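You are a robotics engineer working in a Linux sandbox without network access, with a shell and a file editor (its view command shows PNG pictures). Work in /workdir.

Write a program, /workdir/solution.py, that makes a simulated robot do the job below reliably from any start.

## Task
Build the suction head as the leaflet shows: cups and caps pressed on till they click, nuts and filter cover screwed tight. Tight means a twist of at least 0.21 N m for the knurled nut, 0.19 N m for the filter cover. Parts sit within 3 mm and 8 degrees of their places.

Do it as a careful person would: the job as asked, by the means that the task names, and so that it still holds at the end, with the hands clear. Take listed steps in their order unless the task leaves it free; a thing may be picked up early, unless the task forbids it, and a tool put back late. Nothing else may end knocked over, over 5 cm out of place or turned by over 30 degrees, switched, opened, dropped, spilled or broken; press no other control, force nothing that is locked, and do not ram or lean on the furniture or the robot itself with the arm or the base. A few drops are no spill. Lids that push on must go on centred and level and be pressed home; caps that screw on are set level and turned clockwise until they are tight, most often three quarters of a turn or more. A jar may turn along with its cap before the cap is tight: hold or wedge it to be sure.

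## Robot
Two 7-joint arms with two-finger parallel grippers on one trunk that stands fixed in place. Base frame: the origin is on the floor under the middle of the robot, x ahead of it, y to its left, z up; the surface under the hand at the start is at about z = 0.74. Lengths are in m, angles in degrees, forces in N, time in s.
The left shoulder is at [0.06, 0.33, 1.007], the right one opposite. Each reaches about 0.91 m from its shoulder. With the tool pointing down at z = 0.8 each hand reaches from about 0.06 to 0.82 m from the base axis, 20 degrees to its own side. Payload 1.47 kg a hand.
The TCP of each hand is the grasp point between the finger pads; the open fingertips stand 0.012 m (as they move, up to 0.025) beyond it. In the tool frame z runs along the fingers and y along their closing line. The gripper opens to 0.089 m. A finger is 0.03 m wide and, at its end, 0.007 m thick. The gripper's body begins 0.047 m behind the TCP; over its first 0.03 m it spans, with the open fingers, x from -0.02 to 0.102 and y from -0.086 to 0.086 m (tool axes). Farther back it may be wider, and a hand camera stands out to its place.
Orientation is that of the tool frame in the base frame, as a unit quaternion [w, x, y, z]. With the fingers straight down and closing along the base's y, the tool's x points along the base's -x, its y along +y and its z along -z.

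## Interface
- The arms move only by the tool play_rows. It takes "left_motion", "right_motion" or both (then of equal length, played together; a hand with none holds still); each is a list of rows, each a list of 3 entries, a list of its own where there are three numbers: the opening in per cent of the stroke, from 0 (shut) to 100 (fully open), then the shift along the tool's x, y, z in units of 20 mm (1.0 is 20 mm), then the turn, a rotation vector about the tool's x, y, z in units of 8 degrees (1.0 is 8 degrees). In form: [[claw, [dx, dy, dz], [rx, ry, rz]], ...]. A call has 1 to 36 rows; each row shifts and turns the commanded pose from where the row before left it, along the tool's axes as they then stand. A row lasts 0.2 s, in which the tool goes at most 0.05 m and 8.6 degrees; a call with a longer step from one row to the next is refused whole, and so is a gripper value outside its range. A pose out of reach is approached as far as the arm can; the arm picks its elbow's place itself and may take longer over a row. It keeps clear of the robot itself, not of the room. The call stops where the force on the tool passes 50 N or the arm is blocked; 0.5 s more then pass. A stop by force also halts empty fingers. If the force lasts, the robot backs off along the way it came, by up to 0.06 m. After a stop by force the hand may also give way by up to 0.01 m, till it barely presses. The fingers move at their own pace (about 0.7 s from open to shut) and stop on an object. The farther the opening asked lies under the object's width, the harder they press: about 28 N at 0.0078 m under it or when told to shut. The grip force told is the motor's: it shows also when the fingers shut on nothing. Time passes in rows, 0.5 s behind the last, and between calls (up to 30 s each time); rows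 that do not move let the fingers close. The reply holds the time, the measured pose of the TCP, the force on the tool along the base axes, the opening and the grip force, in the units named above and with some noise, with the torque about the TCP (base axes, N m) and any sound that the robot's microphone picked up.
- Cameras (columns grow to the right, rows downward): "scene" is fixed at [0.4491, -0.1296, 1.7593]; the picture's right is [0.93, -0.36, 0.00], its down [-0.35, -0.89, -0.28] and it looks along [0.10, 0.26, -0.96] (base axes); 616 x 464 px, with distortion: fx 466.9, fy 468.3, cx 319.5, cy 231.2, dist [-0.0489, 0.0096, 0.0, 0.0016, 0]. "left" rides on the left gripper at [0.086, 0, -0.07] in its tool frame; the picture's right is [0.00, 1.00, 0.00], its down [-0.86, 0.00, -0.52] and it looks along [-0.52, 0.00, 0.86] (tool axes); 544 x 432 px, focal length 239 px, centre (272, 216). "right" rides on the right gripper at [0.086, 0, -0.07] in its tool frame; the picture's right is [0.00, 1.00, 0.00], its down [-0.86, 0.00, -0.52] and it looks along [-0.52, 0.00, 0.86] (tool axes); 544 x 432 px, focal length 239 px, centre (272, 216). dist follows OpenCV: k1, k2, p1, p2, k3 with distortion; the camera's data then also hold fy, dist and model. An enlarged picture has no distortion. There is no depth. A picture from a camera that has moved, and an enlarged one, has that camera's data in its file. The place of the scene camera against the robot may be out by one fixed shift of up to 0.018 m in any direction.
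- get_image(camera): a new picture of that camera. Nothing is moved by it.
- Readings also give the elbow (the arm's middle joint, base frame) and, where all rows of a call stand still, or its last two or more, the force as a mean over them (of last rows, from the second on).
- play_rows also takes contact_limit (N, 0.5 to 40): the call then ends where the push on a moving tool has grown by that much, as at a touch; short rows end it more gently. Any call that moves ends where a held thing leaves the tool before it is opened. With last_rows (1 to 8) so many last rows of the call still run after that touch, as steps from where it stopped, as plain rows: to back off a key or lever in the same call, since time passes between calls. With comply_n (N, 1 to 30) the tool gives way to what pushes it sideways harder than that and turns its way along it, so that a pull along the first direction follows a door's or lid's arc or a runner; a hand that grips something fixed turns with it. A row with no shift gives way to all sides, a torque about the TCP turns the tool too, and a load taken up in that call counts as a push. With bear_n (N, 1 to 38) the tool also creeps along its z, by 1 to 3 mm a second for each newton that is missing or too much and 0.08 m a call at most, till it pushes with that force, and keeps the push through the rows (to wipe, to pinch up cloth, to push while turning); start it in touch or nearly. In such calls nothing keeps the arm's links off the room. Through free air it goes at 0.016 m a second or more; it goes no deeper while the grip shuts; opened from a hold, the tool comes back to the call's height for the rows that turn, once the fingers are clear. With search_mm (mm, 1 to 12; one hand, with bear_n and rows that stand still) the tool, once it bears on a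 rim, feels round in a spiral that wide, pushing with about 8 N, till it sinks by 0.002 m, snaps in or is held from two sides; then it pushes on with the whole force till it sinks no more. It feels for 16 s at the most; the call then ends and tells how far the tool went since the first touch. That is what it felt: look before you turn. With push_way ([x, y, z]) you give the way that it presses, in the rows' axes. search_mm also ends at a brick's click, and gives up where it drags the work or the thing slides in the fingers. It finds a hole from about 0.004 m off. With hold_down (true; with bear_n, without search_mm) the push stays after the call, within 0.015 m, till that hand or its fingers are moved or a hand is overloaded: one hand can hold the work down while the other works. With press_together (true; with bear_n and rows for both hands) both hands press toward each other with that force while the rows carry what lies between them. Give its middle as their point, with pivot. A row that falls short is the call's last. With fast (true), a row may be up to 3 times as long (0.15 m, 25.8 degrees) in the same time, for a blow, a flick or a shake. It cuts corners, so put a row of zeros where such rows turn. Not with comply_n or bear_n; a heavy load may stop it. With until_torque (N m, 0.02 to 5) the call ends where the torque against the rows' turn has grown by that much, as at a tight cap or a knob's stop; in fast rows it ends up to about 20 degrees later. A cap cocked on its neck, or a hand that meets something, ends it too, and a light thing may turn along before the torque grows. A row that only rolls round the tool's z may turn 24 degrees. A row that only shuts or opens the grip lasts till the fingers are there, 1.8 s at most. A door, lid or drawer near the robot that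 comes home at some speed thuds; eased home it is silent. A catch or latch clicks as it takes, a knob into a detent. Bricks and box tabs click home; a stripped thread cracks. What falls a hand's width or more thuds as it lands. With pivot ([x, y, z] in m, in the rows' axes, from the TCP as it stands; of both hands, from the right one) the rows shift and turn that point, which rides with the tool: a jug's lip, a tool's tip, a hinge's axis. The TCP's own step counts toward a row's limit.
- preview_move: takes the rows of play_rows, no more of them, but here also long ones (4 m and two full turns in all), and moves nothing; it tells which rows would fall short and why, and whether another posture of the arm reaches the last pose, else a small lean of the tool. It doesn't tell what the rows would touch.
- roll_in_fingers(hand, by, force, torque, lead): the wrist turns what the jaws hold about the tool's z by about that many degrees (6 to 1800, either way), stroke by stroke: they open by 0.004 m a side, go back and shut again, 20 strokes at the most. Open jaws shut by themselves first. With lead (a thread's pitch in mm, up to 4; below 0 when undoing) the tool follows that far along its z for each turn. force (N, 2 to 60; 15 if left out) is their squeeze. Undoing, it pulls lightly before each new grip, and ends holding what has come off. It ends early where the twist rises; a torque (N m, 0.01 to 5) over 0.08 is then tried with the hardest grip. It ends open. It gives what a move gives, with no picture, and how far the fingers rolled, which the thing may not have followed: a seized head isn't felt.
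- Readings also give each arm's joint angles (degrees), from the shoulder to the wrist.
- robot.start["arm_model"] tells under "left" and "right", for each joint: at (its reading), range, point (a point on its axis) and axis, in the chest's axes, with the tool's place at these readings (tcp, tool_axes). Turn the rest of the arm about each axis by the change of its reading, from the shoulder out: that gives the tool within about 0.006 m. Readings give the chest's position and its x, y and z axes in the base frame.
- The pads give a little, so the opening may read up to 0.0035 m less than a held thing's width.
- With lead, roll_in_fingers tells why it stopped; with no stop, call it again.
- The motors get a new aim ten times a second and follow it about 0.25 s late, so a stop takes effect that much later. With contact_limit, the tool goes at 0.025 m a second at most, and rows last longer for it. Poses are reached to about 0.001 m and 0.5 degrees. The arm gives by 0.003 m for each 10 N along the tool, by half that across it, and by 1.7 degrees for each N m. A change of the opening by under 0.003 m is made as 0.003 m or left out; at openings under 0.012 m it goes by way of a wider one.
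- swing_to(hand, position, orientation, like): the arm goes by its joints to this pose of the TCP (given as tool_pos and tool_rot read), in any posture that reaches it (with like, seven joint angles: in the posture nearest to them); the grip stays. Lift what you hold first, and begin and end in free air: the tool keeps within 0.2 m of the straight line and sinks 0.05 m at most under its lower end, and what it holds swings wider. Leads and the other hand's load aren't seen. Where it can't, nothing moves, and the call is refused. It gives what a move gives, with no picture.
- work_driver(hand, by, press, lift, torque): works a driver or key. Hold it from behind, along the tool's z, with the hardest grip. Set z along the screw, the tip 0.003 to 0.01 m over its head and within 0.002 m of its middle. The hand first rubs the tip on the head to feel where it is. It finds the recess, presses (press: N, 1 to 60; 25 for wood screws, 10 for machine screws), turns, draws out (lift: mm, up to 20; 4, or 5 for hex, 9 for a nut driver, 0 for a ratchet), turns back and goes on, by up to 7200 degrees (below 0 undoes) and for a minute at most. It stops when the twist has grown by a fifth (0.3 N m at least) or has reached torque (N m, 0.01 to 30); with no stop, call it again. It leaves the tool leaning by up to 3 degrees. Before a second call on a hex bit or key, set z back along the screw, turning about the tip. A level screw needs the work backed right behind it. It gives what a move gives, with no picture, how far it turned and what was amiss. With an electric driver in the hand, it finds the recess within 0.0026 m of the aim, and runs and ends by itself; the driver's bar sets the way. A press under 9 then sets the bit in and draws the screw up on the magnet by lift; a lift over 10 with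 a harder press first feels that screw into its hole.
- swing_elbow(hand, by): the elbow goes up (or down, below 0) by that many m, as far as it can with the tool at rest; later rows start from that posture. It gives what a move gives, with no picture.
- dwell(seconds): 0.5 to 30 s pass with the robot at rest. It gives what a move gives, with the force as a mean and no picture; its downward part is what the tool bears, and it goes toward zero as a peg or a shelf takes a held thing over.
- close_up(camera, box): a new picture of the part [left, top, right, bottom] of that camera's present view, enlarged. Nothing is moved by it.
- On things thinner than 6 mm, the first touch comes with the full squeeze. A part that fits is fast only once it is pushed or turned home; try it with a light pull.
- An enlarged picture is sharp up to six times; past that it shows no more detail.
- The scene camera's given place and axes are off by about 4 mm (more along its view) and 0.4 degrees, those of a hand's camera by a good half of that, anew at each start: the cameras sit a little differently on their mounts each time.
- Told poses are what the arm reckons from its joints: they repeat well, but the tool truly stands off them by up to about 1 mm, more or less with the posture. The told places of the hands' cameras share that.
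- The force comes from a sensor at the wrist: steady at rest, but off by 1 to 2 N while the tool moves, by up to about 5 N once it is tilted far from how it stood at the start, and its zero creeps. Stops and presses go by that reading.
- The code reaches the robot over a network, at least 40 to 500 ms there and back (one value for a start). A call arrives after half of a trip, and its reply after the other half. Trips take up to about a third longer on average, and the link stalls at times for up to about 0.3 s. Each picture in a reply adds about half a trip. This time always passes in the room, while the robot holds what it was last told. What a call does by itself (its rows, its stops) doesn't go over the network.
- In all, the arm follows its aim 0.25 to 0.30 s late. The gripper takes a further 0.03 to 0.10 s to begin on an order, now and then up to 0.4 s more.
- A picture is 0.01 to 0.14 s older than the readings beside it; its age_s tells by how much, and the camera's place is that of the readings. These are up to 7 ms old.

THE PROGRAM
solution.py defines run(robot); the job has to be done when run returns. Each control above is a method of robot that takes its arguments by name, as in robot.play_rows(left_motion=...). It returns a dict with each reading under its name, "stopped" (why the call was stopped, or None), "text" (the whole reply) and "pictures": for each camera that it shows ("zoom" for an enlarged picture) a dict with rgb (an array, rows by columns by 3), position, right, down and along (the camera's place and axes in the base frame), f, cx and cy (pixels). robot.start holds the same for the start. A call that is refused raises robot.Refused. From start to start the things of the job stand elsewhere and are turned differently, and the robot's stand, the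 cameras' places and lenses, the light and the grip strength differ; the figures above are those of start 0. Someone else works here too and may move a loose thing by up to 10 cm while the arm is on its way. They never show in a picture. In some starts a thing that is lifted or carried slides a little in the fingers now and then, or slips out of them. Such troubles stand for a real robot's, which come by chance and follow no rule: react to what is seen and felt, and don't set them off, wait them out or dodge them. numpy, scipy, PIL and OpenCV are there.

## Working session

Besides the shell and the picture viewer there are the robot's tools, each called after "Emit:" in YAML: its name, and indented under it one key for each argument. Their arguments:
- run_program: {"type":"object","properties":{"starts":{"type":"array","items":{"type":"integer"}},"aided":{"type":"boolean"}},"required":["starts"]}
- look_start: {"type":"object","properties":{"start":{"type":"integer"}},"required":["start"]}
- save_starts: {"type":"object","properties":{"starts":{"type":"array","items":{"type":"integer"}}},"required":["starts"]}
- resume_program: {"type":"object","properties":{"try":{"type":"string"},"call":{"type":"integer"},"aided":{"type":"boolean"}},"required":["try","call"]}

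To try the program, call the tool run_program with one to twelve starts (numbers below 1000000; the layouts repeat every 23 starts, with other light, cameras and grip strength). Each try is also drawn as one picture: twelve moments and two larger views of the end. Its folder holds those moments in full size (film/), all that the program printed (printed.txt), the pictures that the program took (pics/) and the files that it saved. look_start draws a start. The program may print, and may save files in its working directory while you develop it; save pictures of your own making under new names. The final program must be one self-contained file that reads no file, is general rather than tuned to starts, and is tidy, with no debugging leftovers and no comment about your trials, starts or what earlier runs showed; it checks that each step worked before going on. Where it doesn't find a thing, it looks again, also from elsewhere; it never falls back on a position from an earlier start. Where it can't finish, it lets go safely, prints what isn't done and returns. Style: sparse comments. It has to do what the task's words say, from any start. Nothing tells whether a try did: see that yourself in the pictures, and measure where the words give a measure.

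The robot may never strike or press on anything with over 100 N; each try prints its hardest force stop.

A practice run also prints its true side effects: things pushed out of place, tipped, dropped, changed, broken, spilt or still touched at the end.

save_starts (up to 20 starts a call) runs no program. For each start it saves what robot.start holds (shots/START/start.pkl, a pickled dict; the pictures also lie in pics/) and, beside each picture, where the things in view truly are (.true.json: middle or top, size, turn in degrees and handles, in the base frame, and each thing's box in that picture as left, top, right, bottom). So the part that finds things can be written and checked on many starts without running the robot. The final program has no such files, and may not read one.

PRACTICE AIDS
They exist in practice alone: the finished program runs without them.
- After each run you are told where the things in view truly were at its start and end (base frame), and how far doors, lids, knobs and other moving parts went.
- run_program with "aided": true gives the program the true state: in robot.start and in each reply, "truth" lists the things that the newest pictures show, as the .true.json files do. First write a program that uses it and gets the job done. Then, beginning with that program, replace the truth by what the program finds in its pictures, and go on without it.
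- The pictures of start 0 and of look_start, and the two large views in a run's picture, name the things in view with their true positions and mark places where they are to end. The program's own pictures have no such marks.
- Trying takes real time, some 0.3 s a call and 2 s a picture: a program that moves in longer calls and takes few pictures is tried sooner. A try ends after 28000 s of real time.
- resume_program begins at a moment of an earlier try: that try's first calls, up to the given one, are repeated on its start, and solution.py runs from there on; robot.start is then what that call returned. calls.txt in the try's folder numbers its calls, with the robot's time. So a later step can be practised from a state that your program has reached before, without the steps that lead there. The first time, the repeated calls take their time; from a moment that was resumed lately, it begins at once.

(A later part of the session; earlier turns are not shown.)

```bash
cd /workdir && cat src/c_arm.py src/d_plan.py
```

```text
# ---------------------------------------------------------------- moving

class Chain:
    """Kinematics of one arm."""

    def __init__(self, start, side):
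        model = start['arm_model'][side]
        axes, chest = np.array(start['chest axes']).T, np.array(start['chest position'])
        self.sign = 1 if side == 'left' else -1
        self.shoulder = chest + axes @ (0.06, 0.33 * self.sign, 0)
        self.zero, self.limits = np.array(model['at']), np.array(model['range'])
        self.pivots = np.array(model['point']) @ axes.T + chest
        self.axes = np.array(model['axis']) @ axes.T
        self.axes /= norm(self.axes)[:, None]
        self.tcp = axes @ model['tcp'] + chest
        self.tool = Rotation.from_matrix(axes @ np.array(model['tool_axes']).T).as_matrix()

    def forward(self, q):
        turns = Rotation.from_rotvec(self.axes * np.radians(q - self.zero)[:, None]).as_matrix()
        R, t, pivots, axes = np.eye(3), np.zeros(3), [], []
        for turn, pivot, axis in zip(turns, self.pivots, self.axes):
            pivots.append(R @ pivot + t)
            axes.append(R @ axis)
            R, t = R @ turn, t + R @ (pivot - turn @ pivot)
        return R @ self.tcp + t, R @ self.tool, np.array(pivots), np.array(axes)

    def stretch(self, p, R):
        """Distance from the shoulder to the wrist; the straight arm spans 0.649."""
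        d = p - 0.269 * R[:, 2] - self.shoulder
        along = d @ R[:, 2]
        return np.hypot(along, norm(d - along * R[:, 2]) - 0.076)

    def solve(self, p, R, seed=None):
        """Joint angles with the elbow up and away from all limits, or None."""
        if seed is None:
            seed = np.array([-self.sign * bearing(p - 0.269 * R[:, 2] - self.shoulder), 20, 0, 90, 0, 70, 0])
            _, now, _, axes = self.forward(seed)
            seed[6] = bearing(now.T @ R[:, 0]) * np.sign(axes[6] @ now[:, 2])
        q, free = np.array(seed, float), [0, 1, 3, 4, 5, 6]
        for _ in range(40):
            at, now, pivots, axes = self.forward(q)
            error = np.r_[p - at, 0.3 * Rotation.from_matrix(R @ now.T).as_rotvec()]
            if norm(error) < 2e-4:
                q[6] = (q[6] + 180) % 360 - 180
                inside = (q > self.limits[:, 0] + 6).all() and (q < self.limits[:, 1] - 6).all()
                return q if inside and q[3] > 33 and abs(q[4]) < 110 else None
            J = np.vstack([np.cross(axes, at - pivots).T, 0.3 * axes.T])[:, free]
            step = np.degrees(J.T @ np.linalg.solve(J @ J.T + 1e-4 * np.eye(6), error))
            q[free] += step * min(1, 25 / np.abs(step).max())
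        return None


@lru_cache(maxsize=64)
def hand_shape(gap):
    """Points on the fingers, and on the rest of the hand, in the tool frame."""
    y, across = gap / 2, np.linspace(-0.015, 0.015, 5)
    finger = [grid(across, (y, y + 0.007), (FINGERTIP, 0.018)),
              grid(across, (y, y + 0.007, y + 0.0135), (0.011,)),
              grid(across, (y, y + 0.0135), (0.003, -0.005))]
    finger += [grid(across * 1.3, (y + out,), (z,)) for out, z in
               ((0.012, -0.009), (0.022, -0.011), (0.03, -0.02), (0.038, -0.03), (0.045, -0.04), (0.05, -0.048))]
    finger = np.vstack(finger)
    rest = [grid(np.linspace(-0.025, 0.025, 5), np.linspace(-0.053, 0.053, 9), (-0.042,)),
            grid((-0.031, 0.031), np.linspace(-0.053, 0.053, 7), (-0.07, -0.1)),
            grid((-0.058,), (-0.025, 0, 0.025), (-0.08, -0.1, -0.123)),
            [(x, side, z) for side in (-0.012, 0.012) for x, z in
             ((0.098, -0.065), (0.11, -0.085), (0.085, -0.075), (0.072, -0.085), (0.055, -0.105))],
            revolve([(0.042, -0.125), (0.042, -0.15), (0.042, -0.18), (0.055, -0.22), (0.06, -0.27)], 12)]
    return np.vstack([finger, finger * (1, -1, 1)]), np.vstack(rest)


class Link:
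    """The robot, its latest readings and the number of clicks heard so far."""

    def __init__(self, robot):
        self.robot, self.readings, self.clicks = robot, robot.start, 0

    def call(self, control, **arguments):
        reply = getattr(self.robot, control)(**arguments)
        if 'left_tool_pos' in reply:
            self.readings = reply
        heard = ' '.join(line for line in reply['text'].splitlines() if 'heard' in line)
        self.clicks += 'snap' in heard or 'click' in heard
        return reply


class Arm:
    def __init__(self, link, side):
        self.link, self.side = link, side
        self.chain = Chain(link.robot.start, side)
        self.camera = Camera()
        self.aim = self.pose
        self.opening = STROKE
        self.load = None        # the held part, in the tool frame
        self.carry = None       # a tool orientation in which the load is the way up that it is to be put
        self.plate = None       # the plate as this arm's own readings place it
        self.parked = False

    def read(self, name):
        return np.array(self.link.readings[f'{self.side}_{name}'], float)

    @property
    def pose(self):
        w, x, y, z = self.read('tool_rot')
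        return self.read('tool_pos'), Rotation.from_quat([x, y, z, w]).as_matrix()

    @property
    def gap(self):
        return float(self.read('finger_gap'))

    @property
    def holding(self):
        return self.gap > 0.008 and self.read('finger_force') > 1.5

    def check_load(self):
        if self.load is not None and not self.holding:
            name, self.load = self.load.kind.name, None
            raise Retry(f'the {name} slipped out of the fingers')

    def play(self, steps, **options):
        claw = float(np.clip(100 * self.opening / STROKE, 0, 100))
        rows = [[claw, (np.asarray(shift) / 0.02).tolist(), (np.degrees(turn) / 8).tolist()] for shift, turn in steps]
        return self.link.call('play_rows', **{f'{self.side}_motion': rows}, **options)

    def move(self, p, R=None, step=0.025, **options):
        """A straight move; tells whether it ran to its end."""
        p0, R0 = self.aim
        R = R0 if R is None else R
        turn = Rotation.from_matrix(R0.T @ R).as_rotvec()
        n = int(np.clip(np.ceil(max(norm(p - p0) / step, np.degrees(norm(turn)) / 7)), 1, 36))
        frames = [R0 @ Rotation.from_rotvec(turn * i / n).as_matrix() for i in range(n)]
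        reply = self.play([(frame.T @ (p - p0) / n, turn / n) for frame in frames], **options)
        self.aim = self.pose if reply['stopped'] else (np.array(p), R)
        self.check_load()
        return not reply['stopped']

    def go(self, p, R=None):
        """A move through free air that makes sure it arrives."""
        R = self.aim[1] if R is None else R
        for _ in range(3):
            if not self.move(p, R):
                raise Retry('the arm met something on its way')
            at, now = self.pose
            if norm(at - p) < 0.0025 and angle_between(now, R) < 1.2:
                return
            self.aim = at, now
        if norm(at - p) > 0.004:
            raise Retry('the arm falls short of its aim')

    def lift(self, by):
        self.move(self.aim[0] + by * UP)
        if norm(self.pose[0] - self.aim[0]) > 0.0025:
            self.aim = self.pose

    def feel(self, p, limit=4.0, step=0.003):
        """Moves toward p till it gets there (True) or something is truly in the way."""
        for again in range(5):
            before = self.pose[0]
            if self.move(p, step=step, contact_limit=limit):
                return True
            if again and norm(self.pose[0] - before) < 0.0008:
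                break
            step = 0.002
        return False

    def grip(self, opening):
        self.opening = opening
        self.play([(np.zeros(3), np.zeros(3))])

    def bear(self, force, rows=6, **options):
        down = self.pose[1].T @ -UP
        self.play([(np.zeros(3), np.zeros(3))] * rows, bear_n=force, push_way=down.tolist(), **options)
        self.aim = self.pose
        self.check_load()

    def swing(self, p, R, q):
        """A move by the joints; tells whether the robot took it on."""
        x, y, z, w = Rotation.from_matrix(R).as_quat()
        try:
            reply = self.link.call('swing_to', hand=self.side, position=p.tolist(), orientation=[w, x, y, z],
                                   like=q.tolist())
        except self.link.robot.Refused:
            return False
        self.aim = self.pose if reply['stopped'] else (np.array(p), R)
        self.parked = False
        self.check_load()
        if reply['stopped']:
            raise Retry('the arm met something on its way')
        return True

    def roll(self, **arguments):
        reply = self.link.call('roll_in_fingers', hand=self.side, **arguments)
        self.aim, self.opening = self.pose, self.gap
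        return abs(reply.get('fingers rolled', 0)), 'twist' in reply['text']

    def look(self, point=None, zoom=2.0):
        """The whole picture, or an enlarged one around a point."""
        self.link.call('dwell', seconds=0.5)
        p, R = self.pose
        if point is None:
            picture = self.link.call('get_image', camera=self.side)['pictures'][self.side]
        else:
            d = (R.T @ (point - p) - CAMERA) @ CAMERA_AXES
            size = np.array([544, 432])
            half = size / 2 / zoom
            middle = np.clip(size / 2 + 239 * d[:2] / max(d[2], 0.01), half, size - half)
            box = np.clip([middle - half, middle + half], 0, size).ravel().tolist()
            picture = self.link.call('close_up', camera=self.side, box=box)['pictures']['zoom']
        return View(picture, self.camera, (p, R), self.gap)


# ---------------------------------------------------------------- planning

YAWS = range(0, 360, 15)
LEANS = (0, 10, -10, 20, -20, 30, -30, 38, 46, 54)
SKEWS = {0: 0, 90: 1, 13: 1.5, -13: 1.5, 78: 3, 102: 3, 30: 3, -30: 3, 45: 4, -45: 4, 60: 4, -60: 4}   # and their costs
HOVER = 0.06
MARGIN = 0.006      # beside each finger, when they are open round a part


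@dataclass
class Seat:
    kind: Kind
    xy: np.ndarray          # on the plate
    home: float             # height of the part's underside when it is fitted
    rests: float            # where it gets to without being pressed or turned
    rim: float              # where it would stop if it missed
    over: float             # top of what it has to pass over

    def part(self, plate, bottom=None):
        bottom = self.home if bottom is None else bottom
        return Part(self.kind, plate.at(self.xy, bottom + self.kind.height / 2), plate.frame)


SEATS = (
    [Seat(BAR, STUDS.mean(0), 0.778, 0.778, PIN_TIP, PIN_TIP)]
    + [Seat(NUT, xy, 0.794, 0.7996, PIN_TIP, PIN_TIP) for xy in STUDS]
    + [Seat(CAP, xy, 0.783, 0.785, NIPPLE_TIP, NIPPLE_TIP) for xy in NIPPLES[:2]]
    + [Seat(RING, xy, 0.783, 0.783, NIPPLE_TIP, NIPPLE_TIP) for xy in NIPPLES[2:]]
    + [Seat(CUP, xy, 0.795, 0.798, NIPPLE_TIP, NIPPLE_TIP) for xy in NIPPLES[2:]]
    + [Seat(FILTER, PIN, 0.787, 0.787, PIN_TIP, PIN_TIP),
       Seat(COVER, PIN, 0.7785, 0.7845, 0.787, 0.821)])


@dataclass
class Pose:
    arm: Arm
    p: np.ndarray
    R: np.ndarray
    cost: float = 0.0
    gap: float = 0.0
    part: Part = None       # the part where it is taken or put
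    load: Part = None       # the same part in the tool frame
    carry: np.ndarray = None


class Bench:
    """What is known to stand on the table."""

    def __init__(self):
        self.plate = self.leaflet = None
        self.loose, self.fitted, self.overviews = [], [], []
        self.unconfirmed = []   # parts that a closer look did not show
        self.stray = None       # the kind of part that has been dropped, and may be anywhere
        self.clues = []         # outlines of that kind which no resting pose explains

    def missing(self):
        known = [part.kind for part in self.loose + self.fitted]
        return [kind for kind in KINDS if known.count(kind) < kind.count]

    def in_sight(self, view, part):
        others = [other.points() for other in self.loose + self.fitted if other is not part]
        solids = others + ([self.plate.block()] if part.bottom < TABLE + 0.01 else [])
        hidden = view.fingers() | view.cover(solids, 0.002)
        return not view.sample(hidden, part.points(), True).any()

    def in_reach(self, point):
        on_paper = self.leaflet and self.leaflet.distance(point[None])[0] < 0.004
        return 0.15 < point[0] < 1.0 and abs(point[1]) < 0.7 and not on_paper

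    def is_clue(self, outline):
        view, point = outline.view, outline.view.hit(outline.middle, PLATE_TOP - 0.01)
        u, v = outline.middle.astype(int)
        area = outline.area * view.scale(point) ** 2 / np.sort(np.ptp(self.stray.outer, axis=0))[1:].prod()
        return 0.2 < area < 1.6 and outline.free.sum() > 10 and self.in_reach(point) \
            and not view.cover([part.points() for part in self.loose], 0.003)[v, u]

    def find_parts(self, view):
        found = []
        lost = self.stray in self.missing() or any(part.astray for part in self.loose)
        stray = self.stray if lost else None
        for kind, outline, over in find_patches(view, self.plate, self.leaflet, self.fitted, stray):
            floors = [TABLE] * int(not over) + [PLATE_TOP] * (kind is stray)
            parts = [part for part in (identify(outline, kind, floor) for floor in floors) if part
                     and self.in_reach(part.centre) and not (part.astray and self.plate.outside(part.centre))]
            if parts:
                found.append(min(parts, key=lambda part: part.doubt))
            elif kind is stray and self.is_clue(outline):
                self.clues.append(outline)
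        return found

    def update(self, view):
        """Brings the loose parts in line with a view; returns those that it shows."""
        found = self.find_parts(view)
        gone = [part for part in self.loose if view.scale(part.centre) < 0.001 and self.in_sight(view, part)]
        shown = []
        for new in sorted(found, key=lambda part: part.doubt):
            near = [old for old in self.loose if norm(old.centre - new.centre) < 0.45 * (old.kind.width + new.kind.width)]
            old = min(near, key=lambda part: part.doubt, default=None)
            if old in shown or old and old.kind is not new.kind and old.doubt < new.doubt:
                continue
            if view.scale(new.centre) > 0.0005:
                if sum(part.kind is new.kind and norm(part.centre - new.centre) < 0.015 for part in self.unconfirmed) > 2:
                    continue
                if old and old.kind is new.kind and new.doubt > 1.5 * old.doubt \
                        and norm(old.centre - new.centre) < 2 * new.doubt + 0.001:
                    new = old
            self.loose = [part for part in self.loose if part not in near] + [new]
            shown.append(new)
        self.loose = [part for part in self.loose if part in shown or part not in gone]
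        return shown

    def obstacles(self, without=None):
        posts = [post for part in self.loose + self.fitted if part is not without for post in part.posts()]
        for marks, radius, top in ((NIPPLES, 0.005, NIPPLE_TIP), (NIPPLES, 0.0098, 0.783), (STUDS, 0.004, PIN_TIP),
                                   ([PIN], 0.004, PIN_TIP), ([PIN], 0.018, 0.787),
                                   ([(0, PLATE_LOW[1])], 0.02, 0.76)):
            posts += [(x, y, radius, top) for x, y, _ in self.plate.at(marks, 0)]
        return np.array(posts)

    def distances(self, points, posts):
        """From a set of points to the plate, the leaflet and each post near by."""
        low, high = points.min(0), points.max(0)
        posts = posts[((posts[:, :2] > low[:2] - 0.05) & (posts[:, :2] < high[:2] + 0.05)).all(1)]
        beside = np.maximum(norm(points[:, None, :2] - posts[:, :2]) - posts[:, 2], 0)
        to_posts = np.hypot(beside, np.maximum(points[:, 2:] - posts[:, 3], 0)).min(0)
        to_plate = np.hypot(self.plate.outside(points), np.maximum(points[:, 2] - PLATE_TOP, 0)).min()
        to_leaflet = self.leaflet.distance(points).min() - 0.003 if self.leaflet else 1.0
        return np.r_[to_posts, to_plate, to_leaflet]

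    def crowding(self, pose, posts):
        """A cost for how close the hand comes to things; infinite where it would touch."""
        fingers, rest = (pose.p + points @ pose.R.T for points in hand_shape(round(pose.gap, 3)))
        room = np.r_[self.distances(fingers, posts), self.distances(rest, posts) - 0.006]
        if room.min() < 0.0012 or rest[:, 2].min() < TABLE + 0.01:
            return np.inf
        return 3 * (np.clip(1 - room / 0.012, 0, 1) ** 2).sum()

    def is_table(self, xy):
        ring = np.array([*xy, TABLE]) + revolve([(0.07, 0)], 16)
        return np.any([view.sample(view.tint[1] < 0.2, ring) for view in self.overviews], axis=0).mean() > 0.8


def grasp_pose(arm, part, yaw, lean, turn=0, side_lean=0, shift=0.0, rise=0.0, margin=MARGIN):
    """Fingers round a resting part, which is to be put down after leaning `turn` degrees more."""
    level, way = facing(yaw, lean), facing(yaw)[:, 0]
    R = Rotation.from_rotvec(way * np.radians(side_lean)).as_matrix() @ level if side_lean else level
    gap = min(np.ptp(part.points() @ level[:, 1]) + 2 * margin, STROKE)
    tips = grid((-0.015, 0.015), (-gap / 2 - 0.007, gap / 2 + 0.007), (FINGERTIP,))
    p = part.centre - R @ (-0.012 * np.clip(lean / 45, -1, 1), 0, FINGERTIP) + shift * way
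    low = part.lying or part.propped or turn or side_lean
    p[2] = part.bottom + rise + (0.0018 if low else part.kind.hold_at) - (tips @ R[2]).min()
    carry = facing(yaw, lean + turn)
    if turn:
        up = (carry @ R.T)[2]
        spare = ((p + tips @ R.T) @ up).min() - (part.points() @ up).min()
        p += up * (0.0025 - spare)
        if part.lying:
            beyond = (part.centre - p) @ R[:, 2] - FINGERTIP - 0.002
            p -= up * max(beyond, 0) / abs(R[:, 2] @ up)
    load = Part(part.kind, R.T @ (part.centre - p), level.T @ part.frame)
    return Pose(arm, p, R, abs(lean) / 10 + abs(side_lean) / 3, gap, part, load, carry)


def is_firm(grasp):
    """Whether enough of the part's side lies between the pads or, if it is far askew, both corners do."""
    def on_pads(points):
        return (np.abs(points[:, 0]) < 0.013) & (points[:, 2] > -0.005) & (points[:, 2] < FINGERTIP - 0.001)

    part = grasp.part.seen_from(grasp.p, grasp.R)
    axis, length = (part.frame[:, 0], np.ptp(BAR.outer[:, 0])) if part.kind is BAR else (part.frame[:, 2], part.kind.height)
    if 0.3 < abs(axis[1]) < 0.9:
        points = part.points()
        return on_pads(points[[points[:, 1].argmin(), points[:, 1].argmax()]]).all()
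    if abs(axis[1]) > 0.9:
        axis, length = np.array([1, 0, 0]), part.kind.width
    return length * on_pads(part.centre + np.outer(np.linspace(-0.5, 0.5, 40), length * axis)).mean() > 0.0055


class Planner:
    def __init__(self, bench, arms):
        self.bench, self.arms = bench, arms
        self.barred = []

    def bar(self, pose):
        self.barred.append((pose.arm.side, pose.p, pose.R))

    def ranked(self, poses, without=None, sight=False):
        """Those of the poses that are clear and in reach, from above too; the best first."""
        posts = self.bench.obstacles(without)
        rated = []
        for pose in poses:
            arm = pose.arm
            stretch = max(arm.chain.stretch(pose.p + rise * UP, pose.R) for rise in (0, HOVER))
            if stretch > 0.648 or any(side == arm.side and norm(p - pose.p) < 0.02 and angle_between(R, pose.R) < 20
                                      for side, p, R in self.barred):
                continue
            p, R = arm.aim
            there = norm(p - pose.p - HOVER * UP) < 0.03 and angle_between(R, pose.R) < 7
            pose.cost += self.bench.crowding(pose, posts) + max(stretch - 0.62, 0) * 50 + max(0.25 - stretch, 0) * 20 \
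                + angle_between(R, pose.R) / 400 + 0.3 * arm.parked - 0.5 * there
            if sight and pose.cost < np.inf:
                ray = np.linspace(pose.part.centre, pose.p + HOVER * UP + pose.R @ CAMERA, 16)[1:9]
                pose.cost += 2 * np.clip(1 - self.bench.distances(ray, posts).min() / pose.part.kind.width, 0, 1)
            if pose.cost < np.inf:
                rated.append(pose)
        for pose in sorted(rated, key=lambda pose: pose.cost):
            low = pose.arm.chain.solve(pose.p, pose.R)
            high = None if low is None else pose.arm.chain.solve(pose.p + HOVER * UP, pose.R, low)
            if high is not None and np.abs(high - low).max() < 35:
                yield pose

    def best(self, poses, **options):
        return next(self.ranked(poses, **options), None)

    @staticmethod
    def square_yaws(part):
        """Tool yaws at which the fingers close across the part."""
        if part.kind is BAR or part.lying:
            yaw = bearing(part.frame[:, 0 if part.kind is BAR else 2])
            return [yaw, yaw + 180]
        return YAWS

    def seat_pose(self, arm, load, carry, seat):
        goal = seat.part(arm.plate)
        if seat.kind is BAR:
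            yaw = arm.plate.yaw - bearing(carry @ load.frame[:, 0])
            yaws = [yaw, yaw + 180]
        else:
            yaws = YAWS
        gap = np.ptp(load.points()[:, 1]) + 0.01
        frames = [about('z', yaw) @ carry for yaw in yaws]
        return self.best(Pose(arm, goal.centre - R @ load.centre, R, 0, gap, goal, load, carry) for R in frames)

    def grasp_to_fit(self, part, seat):
        """A grasp from which the part can go straight onto its seat."""
        found = []
        for leans in ((0,),) if part.kind.screws else ((0,), (6, -6), (12, -12), (18,)):
            if any(cost < abs(leans[0]) / 10 + 1 for cost, _ in found):
                break
            for arm, lean in itertools.product(self.arms, leans):
                grasp = self.best((grasp_pose(arm, part, yaw, lean) for yaw in self.square_yaws(part)),
                                  without=part, sight=True)
                place = grasp and self.seat_pose(arm, grasp.load, grasp.carry, seat)
                if place:
                    found.append((grasp.cost + place.cost, grasp))
        return min(found, key=lambda entry: entry[0])[1] if found else None

    def grasp_to_turn(self, part):
        """A grasp from which a quarter turn stands the part up, or lays an upturned one down."""
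        poses = []
        tilt = part.kind.lies_at if part.lying else 90
        for arm, yaw in itertools.product(self.arms, self.square_yaws(part)):
            for lean, turn in ((60, -tilt), (53, -tilt), (-30, tilt), (-37, tilt)):
                pose = grasp_pose(arm, part, yaw, lean, turn)
                pose.cost = 1.0 * (turn > 0) + 0.5 * (lean in (53, -37))
                if not (part.lying and part.kind.sided) or (pose.carry @ pose.load.frame)[2, 2] > 0.5:
                    poses.append(pose)
        return self.best(poses, without=part, sight=True)

    def grasp_to_shift(self, part):
        """Any grasp that gets the part to a better place: also off its middle, askew or end to end."""
        skews, shifts, side_leans, dear = {0: 0}, [0.005, 0.01], [0], 170
        if part.kind is BAR:
            shifts, side_leans, dear = [0.02, 0.038], [0, -7, 7, -13, 13], 30
        elif part.lying:
            skews, shifts = SKEWS, shifts + [0.014, 0.018, 0.022]
        offsets = grid([0, *shifts, *np.negative(shifts)], side_leans, (0, 0.007, 0.014) if part.astray else (0,))
        poses = []
        for arm, yaw, skew, lean in itertools.product(self.arms, self.square_yaws(part), skews, LEANS):
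            if arm.chain.stretch(part.centre, facing(yaw + skew, lean)) > 0.75:
                continue
            for shift, side_lean, rise in offsets:
                pose = grasp_pose(arm, part, yaw + skew, lean, 0, side_lean, shift, rise, 0.0045)
                pose.cost += skews[skew] + dear * abs(shift) + 100 * rise
                if is_firm(pose):
                    poses.append(pose)
        return self.best(poses, without=part, sight=not part.propped)

    def grasp_onward(self, part, seat):
        if part.propped:
            return None
        return self.grasp_to_fit(part, seat) if part.ready else self.grasp_to_turn(part)

    def next_grasp(self, parts, seat, shifted):
        """The next grasp toward filling the seat and whether it leads straight there, or None."""
        options = []
        for part in parts:
            grasp = self.grasp_onward(part, seat)
            if grasp and grasp.cost < 3.5:
                return grasp, part.ready
            if grasp:
                options.append((grasp.cost, grasp, part.ready))
        for part in parts:
            grasp = self.grasp_to_shift(part)
            if grasp:
                options.append((grasp.cost + 1.5 * (1 + shifted), grasp, False))
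        return min(options, key=lambda option: option[0])[1:] if options else None

    def spots(self, start, seat):
        """Free places on the table, handy to the seat; the best first."""
        goal = self.bench.plate.at(seat.xy, TABLE)
        helper = min(self.arms, key=lambda arm: norm(arm.chain.shoulder - goal))
        posts = self.bench.obstacles()
        rated = []
        for spot in grid(np.arange(0.3, 0.7, 0.025), np.arange(-0.5, 0.51, 0.025), (TABLE,)):
            reach = norm((spot - helper.chain.shoulder)[:2])
            room = min((norm(posts[:, :2] - spot[:2]) - posts[:, 2]).min(), self.bench.plate.outside(spot) - 0.02)
            if 0.33 < reach < 0.66 and room > (0.075 if seat.kind is BAR else 0.04):
                rated.append((norm(spot - start) + norm(spot - goal) + 2 * abs(reach - 0.5) - 8 * min(room, 0.1), spot))
        chosen = []
        for _, spot in sorted(rated, key=lambda entry: entry[0]):
            if all(norm(spot - other) > 0.045 for other in chosen) and self.bench.is_table(spot[:2]):
                chosen.append(spot)
                yield spot

    def table_pose(self, arm, load, carry, seat, start):
        """Where to put a held part down so that the next step is possible."""
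        gap = min(np.ptp(load.points()[:, 1]) + 2 * MARGIN, STROKE)
        fingers = hand_shape(round(gap, 3))[0]
        options = []
        for spot in itertools.islice(self.spots(start, seat), 10):
            poses = []
            for yaw in range(0, 360, 30):
                R = about('z', yaw) @ carry
                p = spot - R @ load.centre
                p[2] = TABLE - min((load.points() @ R[2]).min(), (fingers @ R[2]).min())
                poses.append(Pose(arm, p, R, 0, gap, load.moved(p, R), load, carry))
            for pose in itertools.islice(self.ranked(poses), 12 if poses[0].part.lying else 2):
                onward = self.grasp_onward(pose.part, seat)
                pose.cost += onward.cost if onward else 100
                options.append(pose)
                if pose.cost < 2:
                    return pose
        return min(options, key=lambda pose: pose.cost, default=None)
```

```bash
cd /workdir && cat src/e_job.py
```

```text
# ---------------------------------------------------------------- the job

TIGHT = {NUT: 0.21, COVER: 0.19}    # N m
PITCH = {NUT: 1.0, COVER: 2.0}      # mm
NUDGE = {NUT: 3.0, COVER: 1.0}      # degrees


class Job:
    def __init__(self, robot):
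        self.link = Link(robot)
        self.arms = [Arm(self.link, side) for side in ('left', 'right')]
        self.active = self.arms[0]
        self.bench = Bench()
        self.planner = Planner(self.bench, self.arms)
        self.todo = list(SEATS)
        self.searches = self.setbacks = self.shifted = 0

    # Getting about

    def headroom(self, arm, path):
        shape = np.vstack([*hand_shape(round(max(arm.gap, arm.opening), 2))] + ([arm.load.points()] if arm.load else []))
        posts = self.bench.obstacles() if self.bench.plate else None
        room = np.inf
        for q in path:
            p, R = arm.chain.forward(q)[:2]
            points = p + shape @ R.T
            low = points[:, 2].min()
            room = min(room, low - 0.86 if posts is None else min(low - TABLE - 0.01, self.bench.distances(points, posts).min()))
        return room

    def swing_over(self, arm, p, R):
        """Swings to a pose, rising on the way as far as needed; tells whether there was a clear way."""
        p0, R0 = arm.pose
        for rise in (0, 0.02, 0.04, 0.06, 0.09, 0.12, 0.16, 0.2):
            start, end = (at + max(min(p0[2], p[2]) + rise - at[2], 0) * UP for at in (p0, p))
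            q0, q1 = arm.read('joint angles'), arm.chain.solve(end, R)
            if start[2] > p0[2]:
                q0 = arm.chain.solve(start, R0, q0)
            if q0 is None or q1 is None or self.headroom(arm, np.linspace(q0, q1, 25)[1:-1]) < 0.018:
                continue
            if start[2] > p0[2]:
                arm.go(start)
            if not arm.swing(end, R, q1):
                halfway = (q0 + q1) / 2
                if not (arm.swing(*arm.chain.forward(halfway)[:2], halfway) and arm.swing(end, R, q1)):
                    return False
            if end[2] > p[2]:
                arm.go(p, R)
            return True
        return False

    def travel(self, arm, p, R):
        """Takes the hand to a pose in free air."""
        if norm(p - arm.pose[0]) < 0.03 and angle_between(R, arm.pose[1]) < 8:
            arm.go(p, R)
        elif not self.swing_over(arm, p, R):
            self.retreat(arm)
            if not self.swing_over(arm, p, R):
                self.planner.bar(Pose(arm, p - HOVER * UP, R))
                raise Retry('no clear way leads there')

    def retreat(self, arm):
        """Up and toward the shoulder, where the arm is free to swing."""
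        p, R = arm.aim = arm.pose
        out = (p - arm.chain.shoulder) * (1, 1, 0)
        arm.move(p + np.clip(0.9 - p[2], 0, 0.06) * UP)
        arm.move(p - out * max(1 - 0.55 / norm(out), 0) + max((0.92 if arm.load else 0.98) - p[2], 0) * UP)
        arm.aim = arm.pose

    def park(self, arm):
        if not arm.parked:
            self.travel(arm, np.array([0.3, 0.6 * arm.chain.sign, 1.02]), facing(180))
            arm.parked = True

    def use(self, arm):
        self.active = arm
        for other in self.arms:
            if other is not arm:
                self.park(other)

    def nearest(self, point):
        return min(self.arms, key=lambda arm: norm(arm.chain.shoulder - point))

    def gaze(self, arm, point, turn, distance, zoom):
        """A view of a point, with the camera turned by `turn` from the far side of the hand."""
        out = point - arm.chain.shoulder
        for tilt in range(0, 50, 6):
            R = about('z', bearing(out)) @ about('y', -tilt) @ facing(180 + turn)
            p = point - R @ (0.02, 0, distance)
            if arm.chain.stretch(p, R) < 0.635 and arm.chain.solve(p, R) is not None \
                    and self.bench.crowding(Pose(arm, p, R, gap=STROKE), self.bench.obstacles()) < 0.01:
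                self.use(arm)
                self.travel(arm, p, R)
                return arm.look(point if zoom > 1 else None, zoom)
        return None

    # Finding things

    def overview(self, arm, shift=(0, 0)):
        self.use(arm)
        if arm.opening < STROKE:
            arm.grip(STROKE)
        views = []
        for x, lean in ((0.46, 14), (0.68, 31)):
            self.travel(arm, np.array([x + shift[0], (0.2 + shift[1]) * arm.chain.sign, 1.02]), facing(180, lean))
            views.append(arm.look())
        if arm.camera.wood is None:
            arm.camera.wood = views[0].table_colour()
        return views

    def calibrate(self, arm):
        sightings = []
        for turn, y in ((-135, 1), (-81, -1), (-27, 1), (27, -1), (81, 1), (135, -1), (45, 0), (-45, 0), (0, 0)):
            view = self.gaze(arm, self.bench.plate.at((0, 0.06 * y), NIPPLE_TIP), turn, 0.11, 1.8)
            bores = find_bores(view, self.bench.plate) if view else []
            if len(bores) >= 2:
                sightings.append((view, bores))
            if len(sightings) >= (6 if y else 4):
                mount, plate, error = calibrate(sightings, self.bench.plate)
                if error < 0.7:
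                    arm.camera.mount, arm.camera.slack = mount, 0.0015
                    arm.plate = self.bench.plate = plate
                    return
        raise GiveUp('the nipples of the plate cannot be made out')

    def get_bearings(self):
        views = []
        for shift in ((0, 0), (0.03, -0.12), (-0.04, 0.12)):
            for arm in self.arms:
                views += self.overview(arm, shift)
            self.bench.plate = find_plate(views)
            if self.bench.plate:
                break
        else:
            raise GiveUp('the plate is not to be found')
        self.bench.overviews = views
        self.bench.leaflet = find_leaflet(views, self.bench.plate)
        for arm in self.arms[::-1]:
            self.calibrate(arm)
        for view in views:
            view.remount(view.camera.mount)
        self.bench.leaflet = find_leaflet(views, self.bench.plate)
        for view in views:
            self.bench.update(view)

    def search(self, wanted):
        """Looks over the table, from new places each time, till nothing is missing."""
        self.searches += 1
        self.bench.clues = []
        shift = ((0, 0), (0.03, -0.1), (-0.04, 0.12))[self.searches % 3]
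        for arm in sorted(self.arms, key=lambda arm: arm.parked):
            for view in self.overview(arm, shift):
                self.bench.update(view)
            if not self.bench.missing():
                return
        places = [self.bench.plate.at((0, y), PLATE_TOP) for y in (0.08, -0.02, -0.12)]
        for point in places + list(grid((0.42, 0.75), (0.4, 0.13, -0.13, -0.4), (TABLE,))):
            if wanted not in self.bench.missing():
                return
            near = point[2] > TABLE
            view = self.gaze(self.nearest(point), point, (0, 80, -80)[self.searches % 3], 0.17 - 0.04 * near, 1 + near / 2)
            if view:
                self.bench.update(view)
            if point is places[-1] or not near:
                self.follow_clues()

    def follow_clues(self):
        """Looks at unexplained patches from several sides, to find a dropped part that leans on something."""
        bench, tried = self.bench, []
        for clue in sorted(bench.clues, key=lambda outline: -outline.free.sum()):
            point = clue.view.hit(clue.middle, PLATE_TOP - 0.005)
            if bench.stray not in bench.missing() or len(tried) > 2 or any(norm(point - old) < 0.04 for old in tried):
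                continue
            tried.append(point)
            outlines = []
            for turn in (0, 110, -110, 55, -55):
                bench.clues = []
                view = self.gaze(self.nearest(point), point, turn, 0.12, 1.5) if len(outlines) < 3 else None
                if view:
                    bench.update(view)
                if bench.stray not in bench.missing():
                    return
                near = [outline for outline in bench.clues if norm(view.hit(outline.middle, point[2]) - point) < 0.04]
                outlines += sorted(near, key=lambda outline: -outline.area)[:1]
            part = len(outlines) > 1 and fit_freely(outlines, bench.stray, point)
            if part:
                bench.loose.append(part)
        bench.clues = []

    # Handling

    def choose(self, seat):
        goal = self.bench.plate.at(seat.xy, TABLE)
        parts = sorted((part for part in self.bench.loose if part.kind is seat.kind),
                       key=lambda part: (not part.ready, norm(part.centre - goal)))
        return (self.planner.next_grasp([part for part in parts if part.astray], seat, self.shifted)
                or self.planner.next_grasp([part for part in parts if not part.astray], seat, self.shifted)
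                or (None, False))

    def approach(self, seat):
        """Hovers over a part till a fresh look agrees with the planned grasp."""
        checked = None
        for _ in range(10):
            grasp, direct = self.choose(seat)
            if grasp is None:
                self.planner.barred.clear()
                self.bench.unconfirmed.clear()
                self.search(seat.kind)
                raise Retry(f'no {seat.kind.name} was found where it can be taken')
            arm, hover = grasp.arm, grasp.p + HOVER * UP
            if grasp.part is checked and norm(arm.aim[0] - hover) < 0.02 and angle_between(arm.aim[1], grasp.R) < 15:
                return grasp, direct
            self.use(arm)
            if arm.opening < STROKE:
                arm.grip(STROKE)
            self.travel(arm, hover, grasp.R)
            if grasp.part.propped:
                return grasp, direct
            shown = self.bench.update(arm.look(grasp.part.centre, 1.5 if seat.kind is BAR else 2))
            checked = next((part for part in shown if part.kind is seat.kind
                            and norm(part.centre - grasp.part.centre) < 0.02), None)
            if checked is None:
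                print(f'The {seat.kind.name} is not where it was; looking again.')
                self.bench.loose = [part for part in self.bench.loose if part is not grasp.part]
                self.bench.unconfirmed.append(grasp.part)
                self.planner.bar(grasp)
                arm.lift(0.08)
                self.bench.update(arm.look())
                if self.bench.missing():
                    self.search(seat.kind)
        raise Retry(f'the {seat.kind.name} cannot be made out from close by')

    def take(self, grasp):
        arm, part = grasp.arm, grasp.part
        arm.opening = grasp.gap
        arm.go(grasp.p + (part.points()[:, 2].max() - part.bottom + 0.008) * UP, grasp.R)
        arm.grip(grasp.gap)
        self.bench.loose.remove(part)
        if not arm.feel(grasp.p, 5, 0.004) and arm.pose[0][2] > grasp.p[2] + 0.002:
            arm.lift(HOVER)
            raise Retry(f'the fingers met something on their way down to the {part.kind.name}')
        arm.grip(0)
        least = min(part.kind.width, part.kind.height) - part.kind.gives
        if not (arm.holding and least < arm.gap < np.ptp(grasp.load.points()[:, 1]) + 0.003):
            arm.grip(grasp.gap)
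            arm.lift(HOVER)
            raise Retry(f'the fingers did not close on the {part.kind.name}')
        arm.load = replace(grasp.load, centre=part.seen_from(*arm.pose).centre * (1, 0, 1))
        arm.carry = grasp.carry
        if part.bottom < PLATE_TOP - 0.01 and arm.plate.outside(part.points()).min() < 0.003:
            out = arm.plate.beyond(grasp.p)
            arm.move(arm.aim[0] + 0.02 * out / max(norm(out), 0.001) + 0.001 * UP, step=0.005)
        arm.lift(HOVER)

    def has_slid(self, arm):
        kind, (p, R) = arm.load.kind, arm.pose
        if kind in (RING, COVER):
            return False
        view = arm.look(p + R @ arm.load.centre, 1.3 if kind is BAR else 2)
        note('held', arm, view)
        lookalikes = [part.points() for part in self.bench.loose + self.bench.fitted if part.kind is kind]
        slide = slide_in_fingers(view, arm.load, lookalikes + (arm.plate.pins() if kind in (NUT, FILTER) else []))
        L('  slide %s %.1f' % (kind.name, slide * 1e3))
        return abs(slide) > 0.0025

    def let_go(self, arm, gap):
        arm.load = None
        arm.grip(gap)
        arm.lift(HOVER)

    def put_down(self, arm, seat):
        pose = self.planner.table_pose(arm, arm.load, arm.carry, seat, arm.pose[0] * (1, 1, 0) + TABLE * UP)
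        if pose is None:
            raise GiveUp('there is no free place to put a part down')
        self.travel(arm, pose.p + HOVER * UP, pose.R)
        arm.go(pose.p + 0.024 * UP)
        arm.feel(pose.p - 0.006 * UP, 3.5, 0.002)
        part = arm.load.moved(*arm.pose)
        self.bench.loose.append(replace(part, centre=part.centre + (TABLE - part.bottom) * UP, doubt=0.01))
        self.let_go(arm, pose.gap)

    # Fitting

    def is_on(self, pose, seat, bottom):
        """Whether a look from above shows the part on its seat."""
        part = seat.part(pose.arm.plate, bottom)
        view = pose.arm.look(part.centre, 1.5 if seat.kind is BAR else 3)
        note('seated', pose.arm, view, part)
        L('  share %s %.2f' % (seat.kind.name, share_seen(view, part)))
        return share_seen(view, part) > 0.5

    def insert(self, pose, seat):
        """Lowers the held part onto its seat as far as it goes by itself."""
        arm = pose.arm

        def level(bottom):
            return pose.p + (bottom - seat.home) * UP

        def entered():
            return arm.pose[0][2] < level(seat.rests + min(0.004, 0.6 * (seat.rim - seat.rests)))[2]

        self.travel(arm, level(max(seat.over + 0.022, seat.home + 0.045)), pose.R)
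        if self.setbacks < 3 and self.has_slid(arm):
            raise Retry(f'the {seat.kind.name} has slid in the fingers')
        arm.go(level(seat.over + 0.005))
        arm.feel(level(seat.rests - 0.0025), 4, 0.003)
        if not entered():
            print(f'The {seat.kind.name} has not found its seat; feeling for it.')
            arm.bear(9, search_mm=5)
            if not entered():
                arm.feel(np.append(arm.pose[0][:2], level(seat.rests - 0.0025)[2]), 6, 0.002)
        if not entered():
            arm.lift(HOVER)
            raise Retry(f'the {seat.kind.name} does not go onto its seat')

    def regain(self, pose, seat):
        """Takes hold of a part again that has slipped out and landed on its seat."""
        arm = pose.arm
        arm.grip(pose.gap)
        self.travel(arm, pose.p + HOVER * UP, pose.R)
        if not self.is_on(pose, seat, seat.rests):
            return False
        if arm.feel(pose.p + (seat.rests - seat.home) * UP):
            arm.grip(0)
        return arm.holding

    def push_home(self, arm, lowest, clicks, most):
        """Pushes down in steps till the click or that force, giving way to the sides."""
        rest, start = arm.read('ft_force'), arm.aim[0]
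        for _ in range(24):
            force = arm.read('ft_force') - rest
            if self.link.clicks > clicks or force[2] > most or arm.pose[0][2] < lowest:
                break
            arm.move(arm.aim[0] + np.append(np.clip(force[:2] * 0.00015, -0.001, 0.001), -0.0025))
        arm.move(np.append(start[:2], max(arm.pose[0][2], arm.aim[0][2])))

    def press(self, pose, seat, clicks):
        """Presses the part on in the grip and then, if need be, from above; tells whether it clicked."""
        arm = pose.arm
        arm.grip(0)
        self.push_home(arm, pose.p[2] - 0.008, clicks, 22)
        self.let_go(arm, pose.gap)
        for most in (26, 32, 36):
            if self.link.clicks > clicks or not self.is_on(pose, seat, seat.rests):
                break
            arm.grip(0.022 if seat.kind is CUP else 0.0)
            lean = np.sign(np.round(pose.R[2, 0], 2))
            top = arm.plate.at(seat.xy, seat.home + seat.kind.height) - pose.R @ (-0.012 * lean, 0, FINGERTIP)
            arm.go(top + 0.018 * UP)
            arm.feel(top - 0.001 * UP, 4, 0.002)
            self.push_home(arm, top[2] - 0.005, clicks, most)
            arm.lift(0.02)
            arm.grip(pose.gap)
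            arm.go(pose.p + HOVER * UP)
        return self.link.clicks > clicks

    def twist(self, arm, kind):
        """Turns on with the full grip till the twist is ample or the fingers slip; gives the twist felt."""
        q = arm.read('joint angles')
        _, R, _, axes = arm.chain.forward(q)
        back = (np.clip(q[6], -130, 130) - q[6]) * np.sign(axes[6] @ R[:, 2])
        arm.move(arm.aim[0], arm.aim[1] @ about('z', back))
        rest, felt = arm.read('torque')[2], [0.0, 0.0]
        arm.grip(0)
        for _ in range(12):
            arm.move(arm.aim[0], arm.aim[1] @ about('z', NUDGE[kind]))
            felt = sorted(felt + [arm.read('torque')[2] - rest])[-2:]
            if felt[0] > 1.5 * TIGHT[kind]:
                break
        return felt[0]

    def screw(self, pose, seat):
        """Turns the part down its thread; tells whether it is tight."""
        arm, kind = pose.arm, seat.kind
        needed = 360 * (seat.rests - seat.home) * 1000 / PITCH[kind]
        turned, tight = 0.0, False
        while turned < needed + 1500 and not tight:
            by, rose = arm.roll(by=float(np.clip(needed + 200 - turned, 300, 1800)), torque=TIGHT[kind] + 0.05,
                                lead=PITCH[kind], force=15 if turned < needed + 400 else 25)
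            turned += max(by, 100)
            if not arm.holding and arm.pose[0][2] < pose.p[2] - 0.001:
                arm.move(np.append(arm.aim[0][:2], pose.p[2] + 0.001))
            if rose or turned > needed + 150:
                torque = self.twist(arm, kind)
                tight = torque > 1.1 * TIGHT[kind]
                L('  turned %.0f torque %.3f' % (turned, torque))
                arm.grip(pose.gap + 0.004)
        if tight and turned < 0.6 * needed:
            tight = False
            arm.roll(by=-min(turned + 720, 1800), lead=-PITCH[kind], force=40)
            if arm.holding:
                arm.load = pose.load
                arm.grip(0)
                arm.lift(HOVER)
                raise Retry(f'the {kind.name} went on askew')
        arm.lift(HOVER)
        return tight

    def fit(self, arm, seat):
        """Puts the held part on its seat and fastens it; tells whether it is fast."""
        pose = self.planner.seat_pose(arm, arm.load, arm.carry, seat)
        if pose is None:
            raise Retry(f'the {seat.kind.name} is not held so that it can be fitted')
        clicks = self.link.clicks
        try:
            self.insert(pose, seat)
        except Retry:
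            if arm.load or not self.regain(pose, seat):
                raise
        arm.load, fast = None, True
        if seat.kind.screws:
            fast = self.screw(pose, seat)
        elif seat.kind in (CAP, CUP):
            fast = self.press(pose, seat, clicks)
        else:
            self.let_go(arm, pose.gap)
        if not self.is_on(pose, seat, seat.home if fast else seat.rests):
            L('  NOT ON')
            if not (fast and seat.rests > seat.home):
                raise Retry(f'the {seat.kind.name} is not on its seat')
        self.bench.fitted.append(seat.part(arm.plate))
        return fast

    def recover(self, seat):
        """Puts down what is still held, or looks where it has got to."""
        arm = self.active
        if arm.load:
            return self.put_down(arm, seat)
        self.bench.stray = seat.kind
        arm.grip(STROKE)
        arm.lift(max(0.92 - arm.pose[0][2], 0.005))
        self.bench.update(arm.look())
        if self.bench.missing():
            self.search(seat.kind)

    def fill(self, seat):
        self.setbacks, self.shifted, troubled = 0, 0, False
        self.planner.barred.clear()
        for _ in range(24):
            try:
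                if troubled:
                    self.recover(seat)
                    troubled = False
                grasp, direct = self.approach(seat)
                self.take(grasp)
                if direct:
                    return self.fit(grasp.arm, seat)
                self.put_down(grasp.arm, seat)
                self.shifted += 1
            except Retry as setback:
                print(f'Setback: {setback}.')
                self.setbacks, troubled = self.setbacks + 1, True
                if self.setbacks > 7:
                    break
        raise GiveUp(f'the {seat.kind.name} could not be fitted')

    def build(self):
        self.get_bearings()
        if self.bench.missing():
            self.search(None)
        while self.todo:
            if not self.fill(self.todo[0]):
                raise GiveUp(f'the {self.todo[0].kind.name} is on its seat but not fast')
            kind = self.todo.pop(0).kind
            print(f'Fitted: {kind.name}.')
            if all(seat.kind is not kind for seat in self.todo):
                self.bench.loose = [part for part in self.bench.loose if not part.astray]

    def clear_off(self):
        for arm in self.arms:
            try:
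                if arm.load:
                    self.put_down(arm, self.todo[0])
                self.park(arm)
            except (Retry, GiveUp, self.link.robot.Refused) as trouble:
                print(f'The {arm.side} hand stays where it is: {trouble}.')


def run(robot):
    job = Job(robot)
    try:
        job.build()
    except (GiveUp, Retry, robot.Refused) as trouble:
        print(f'Stopping: {trouble}.')
    job.clear_off()
    if job.todo:
        print('Not done: ' + ', '.join(seat.kind.name for seat in job.todo) + '.')
    else:
        print('The suction head is built.')
```

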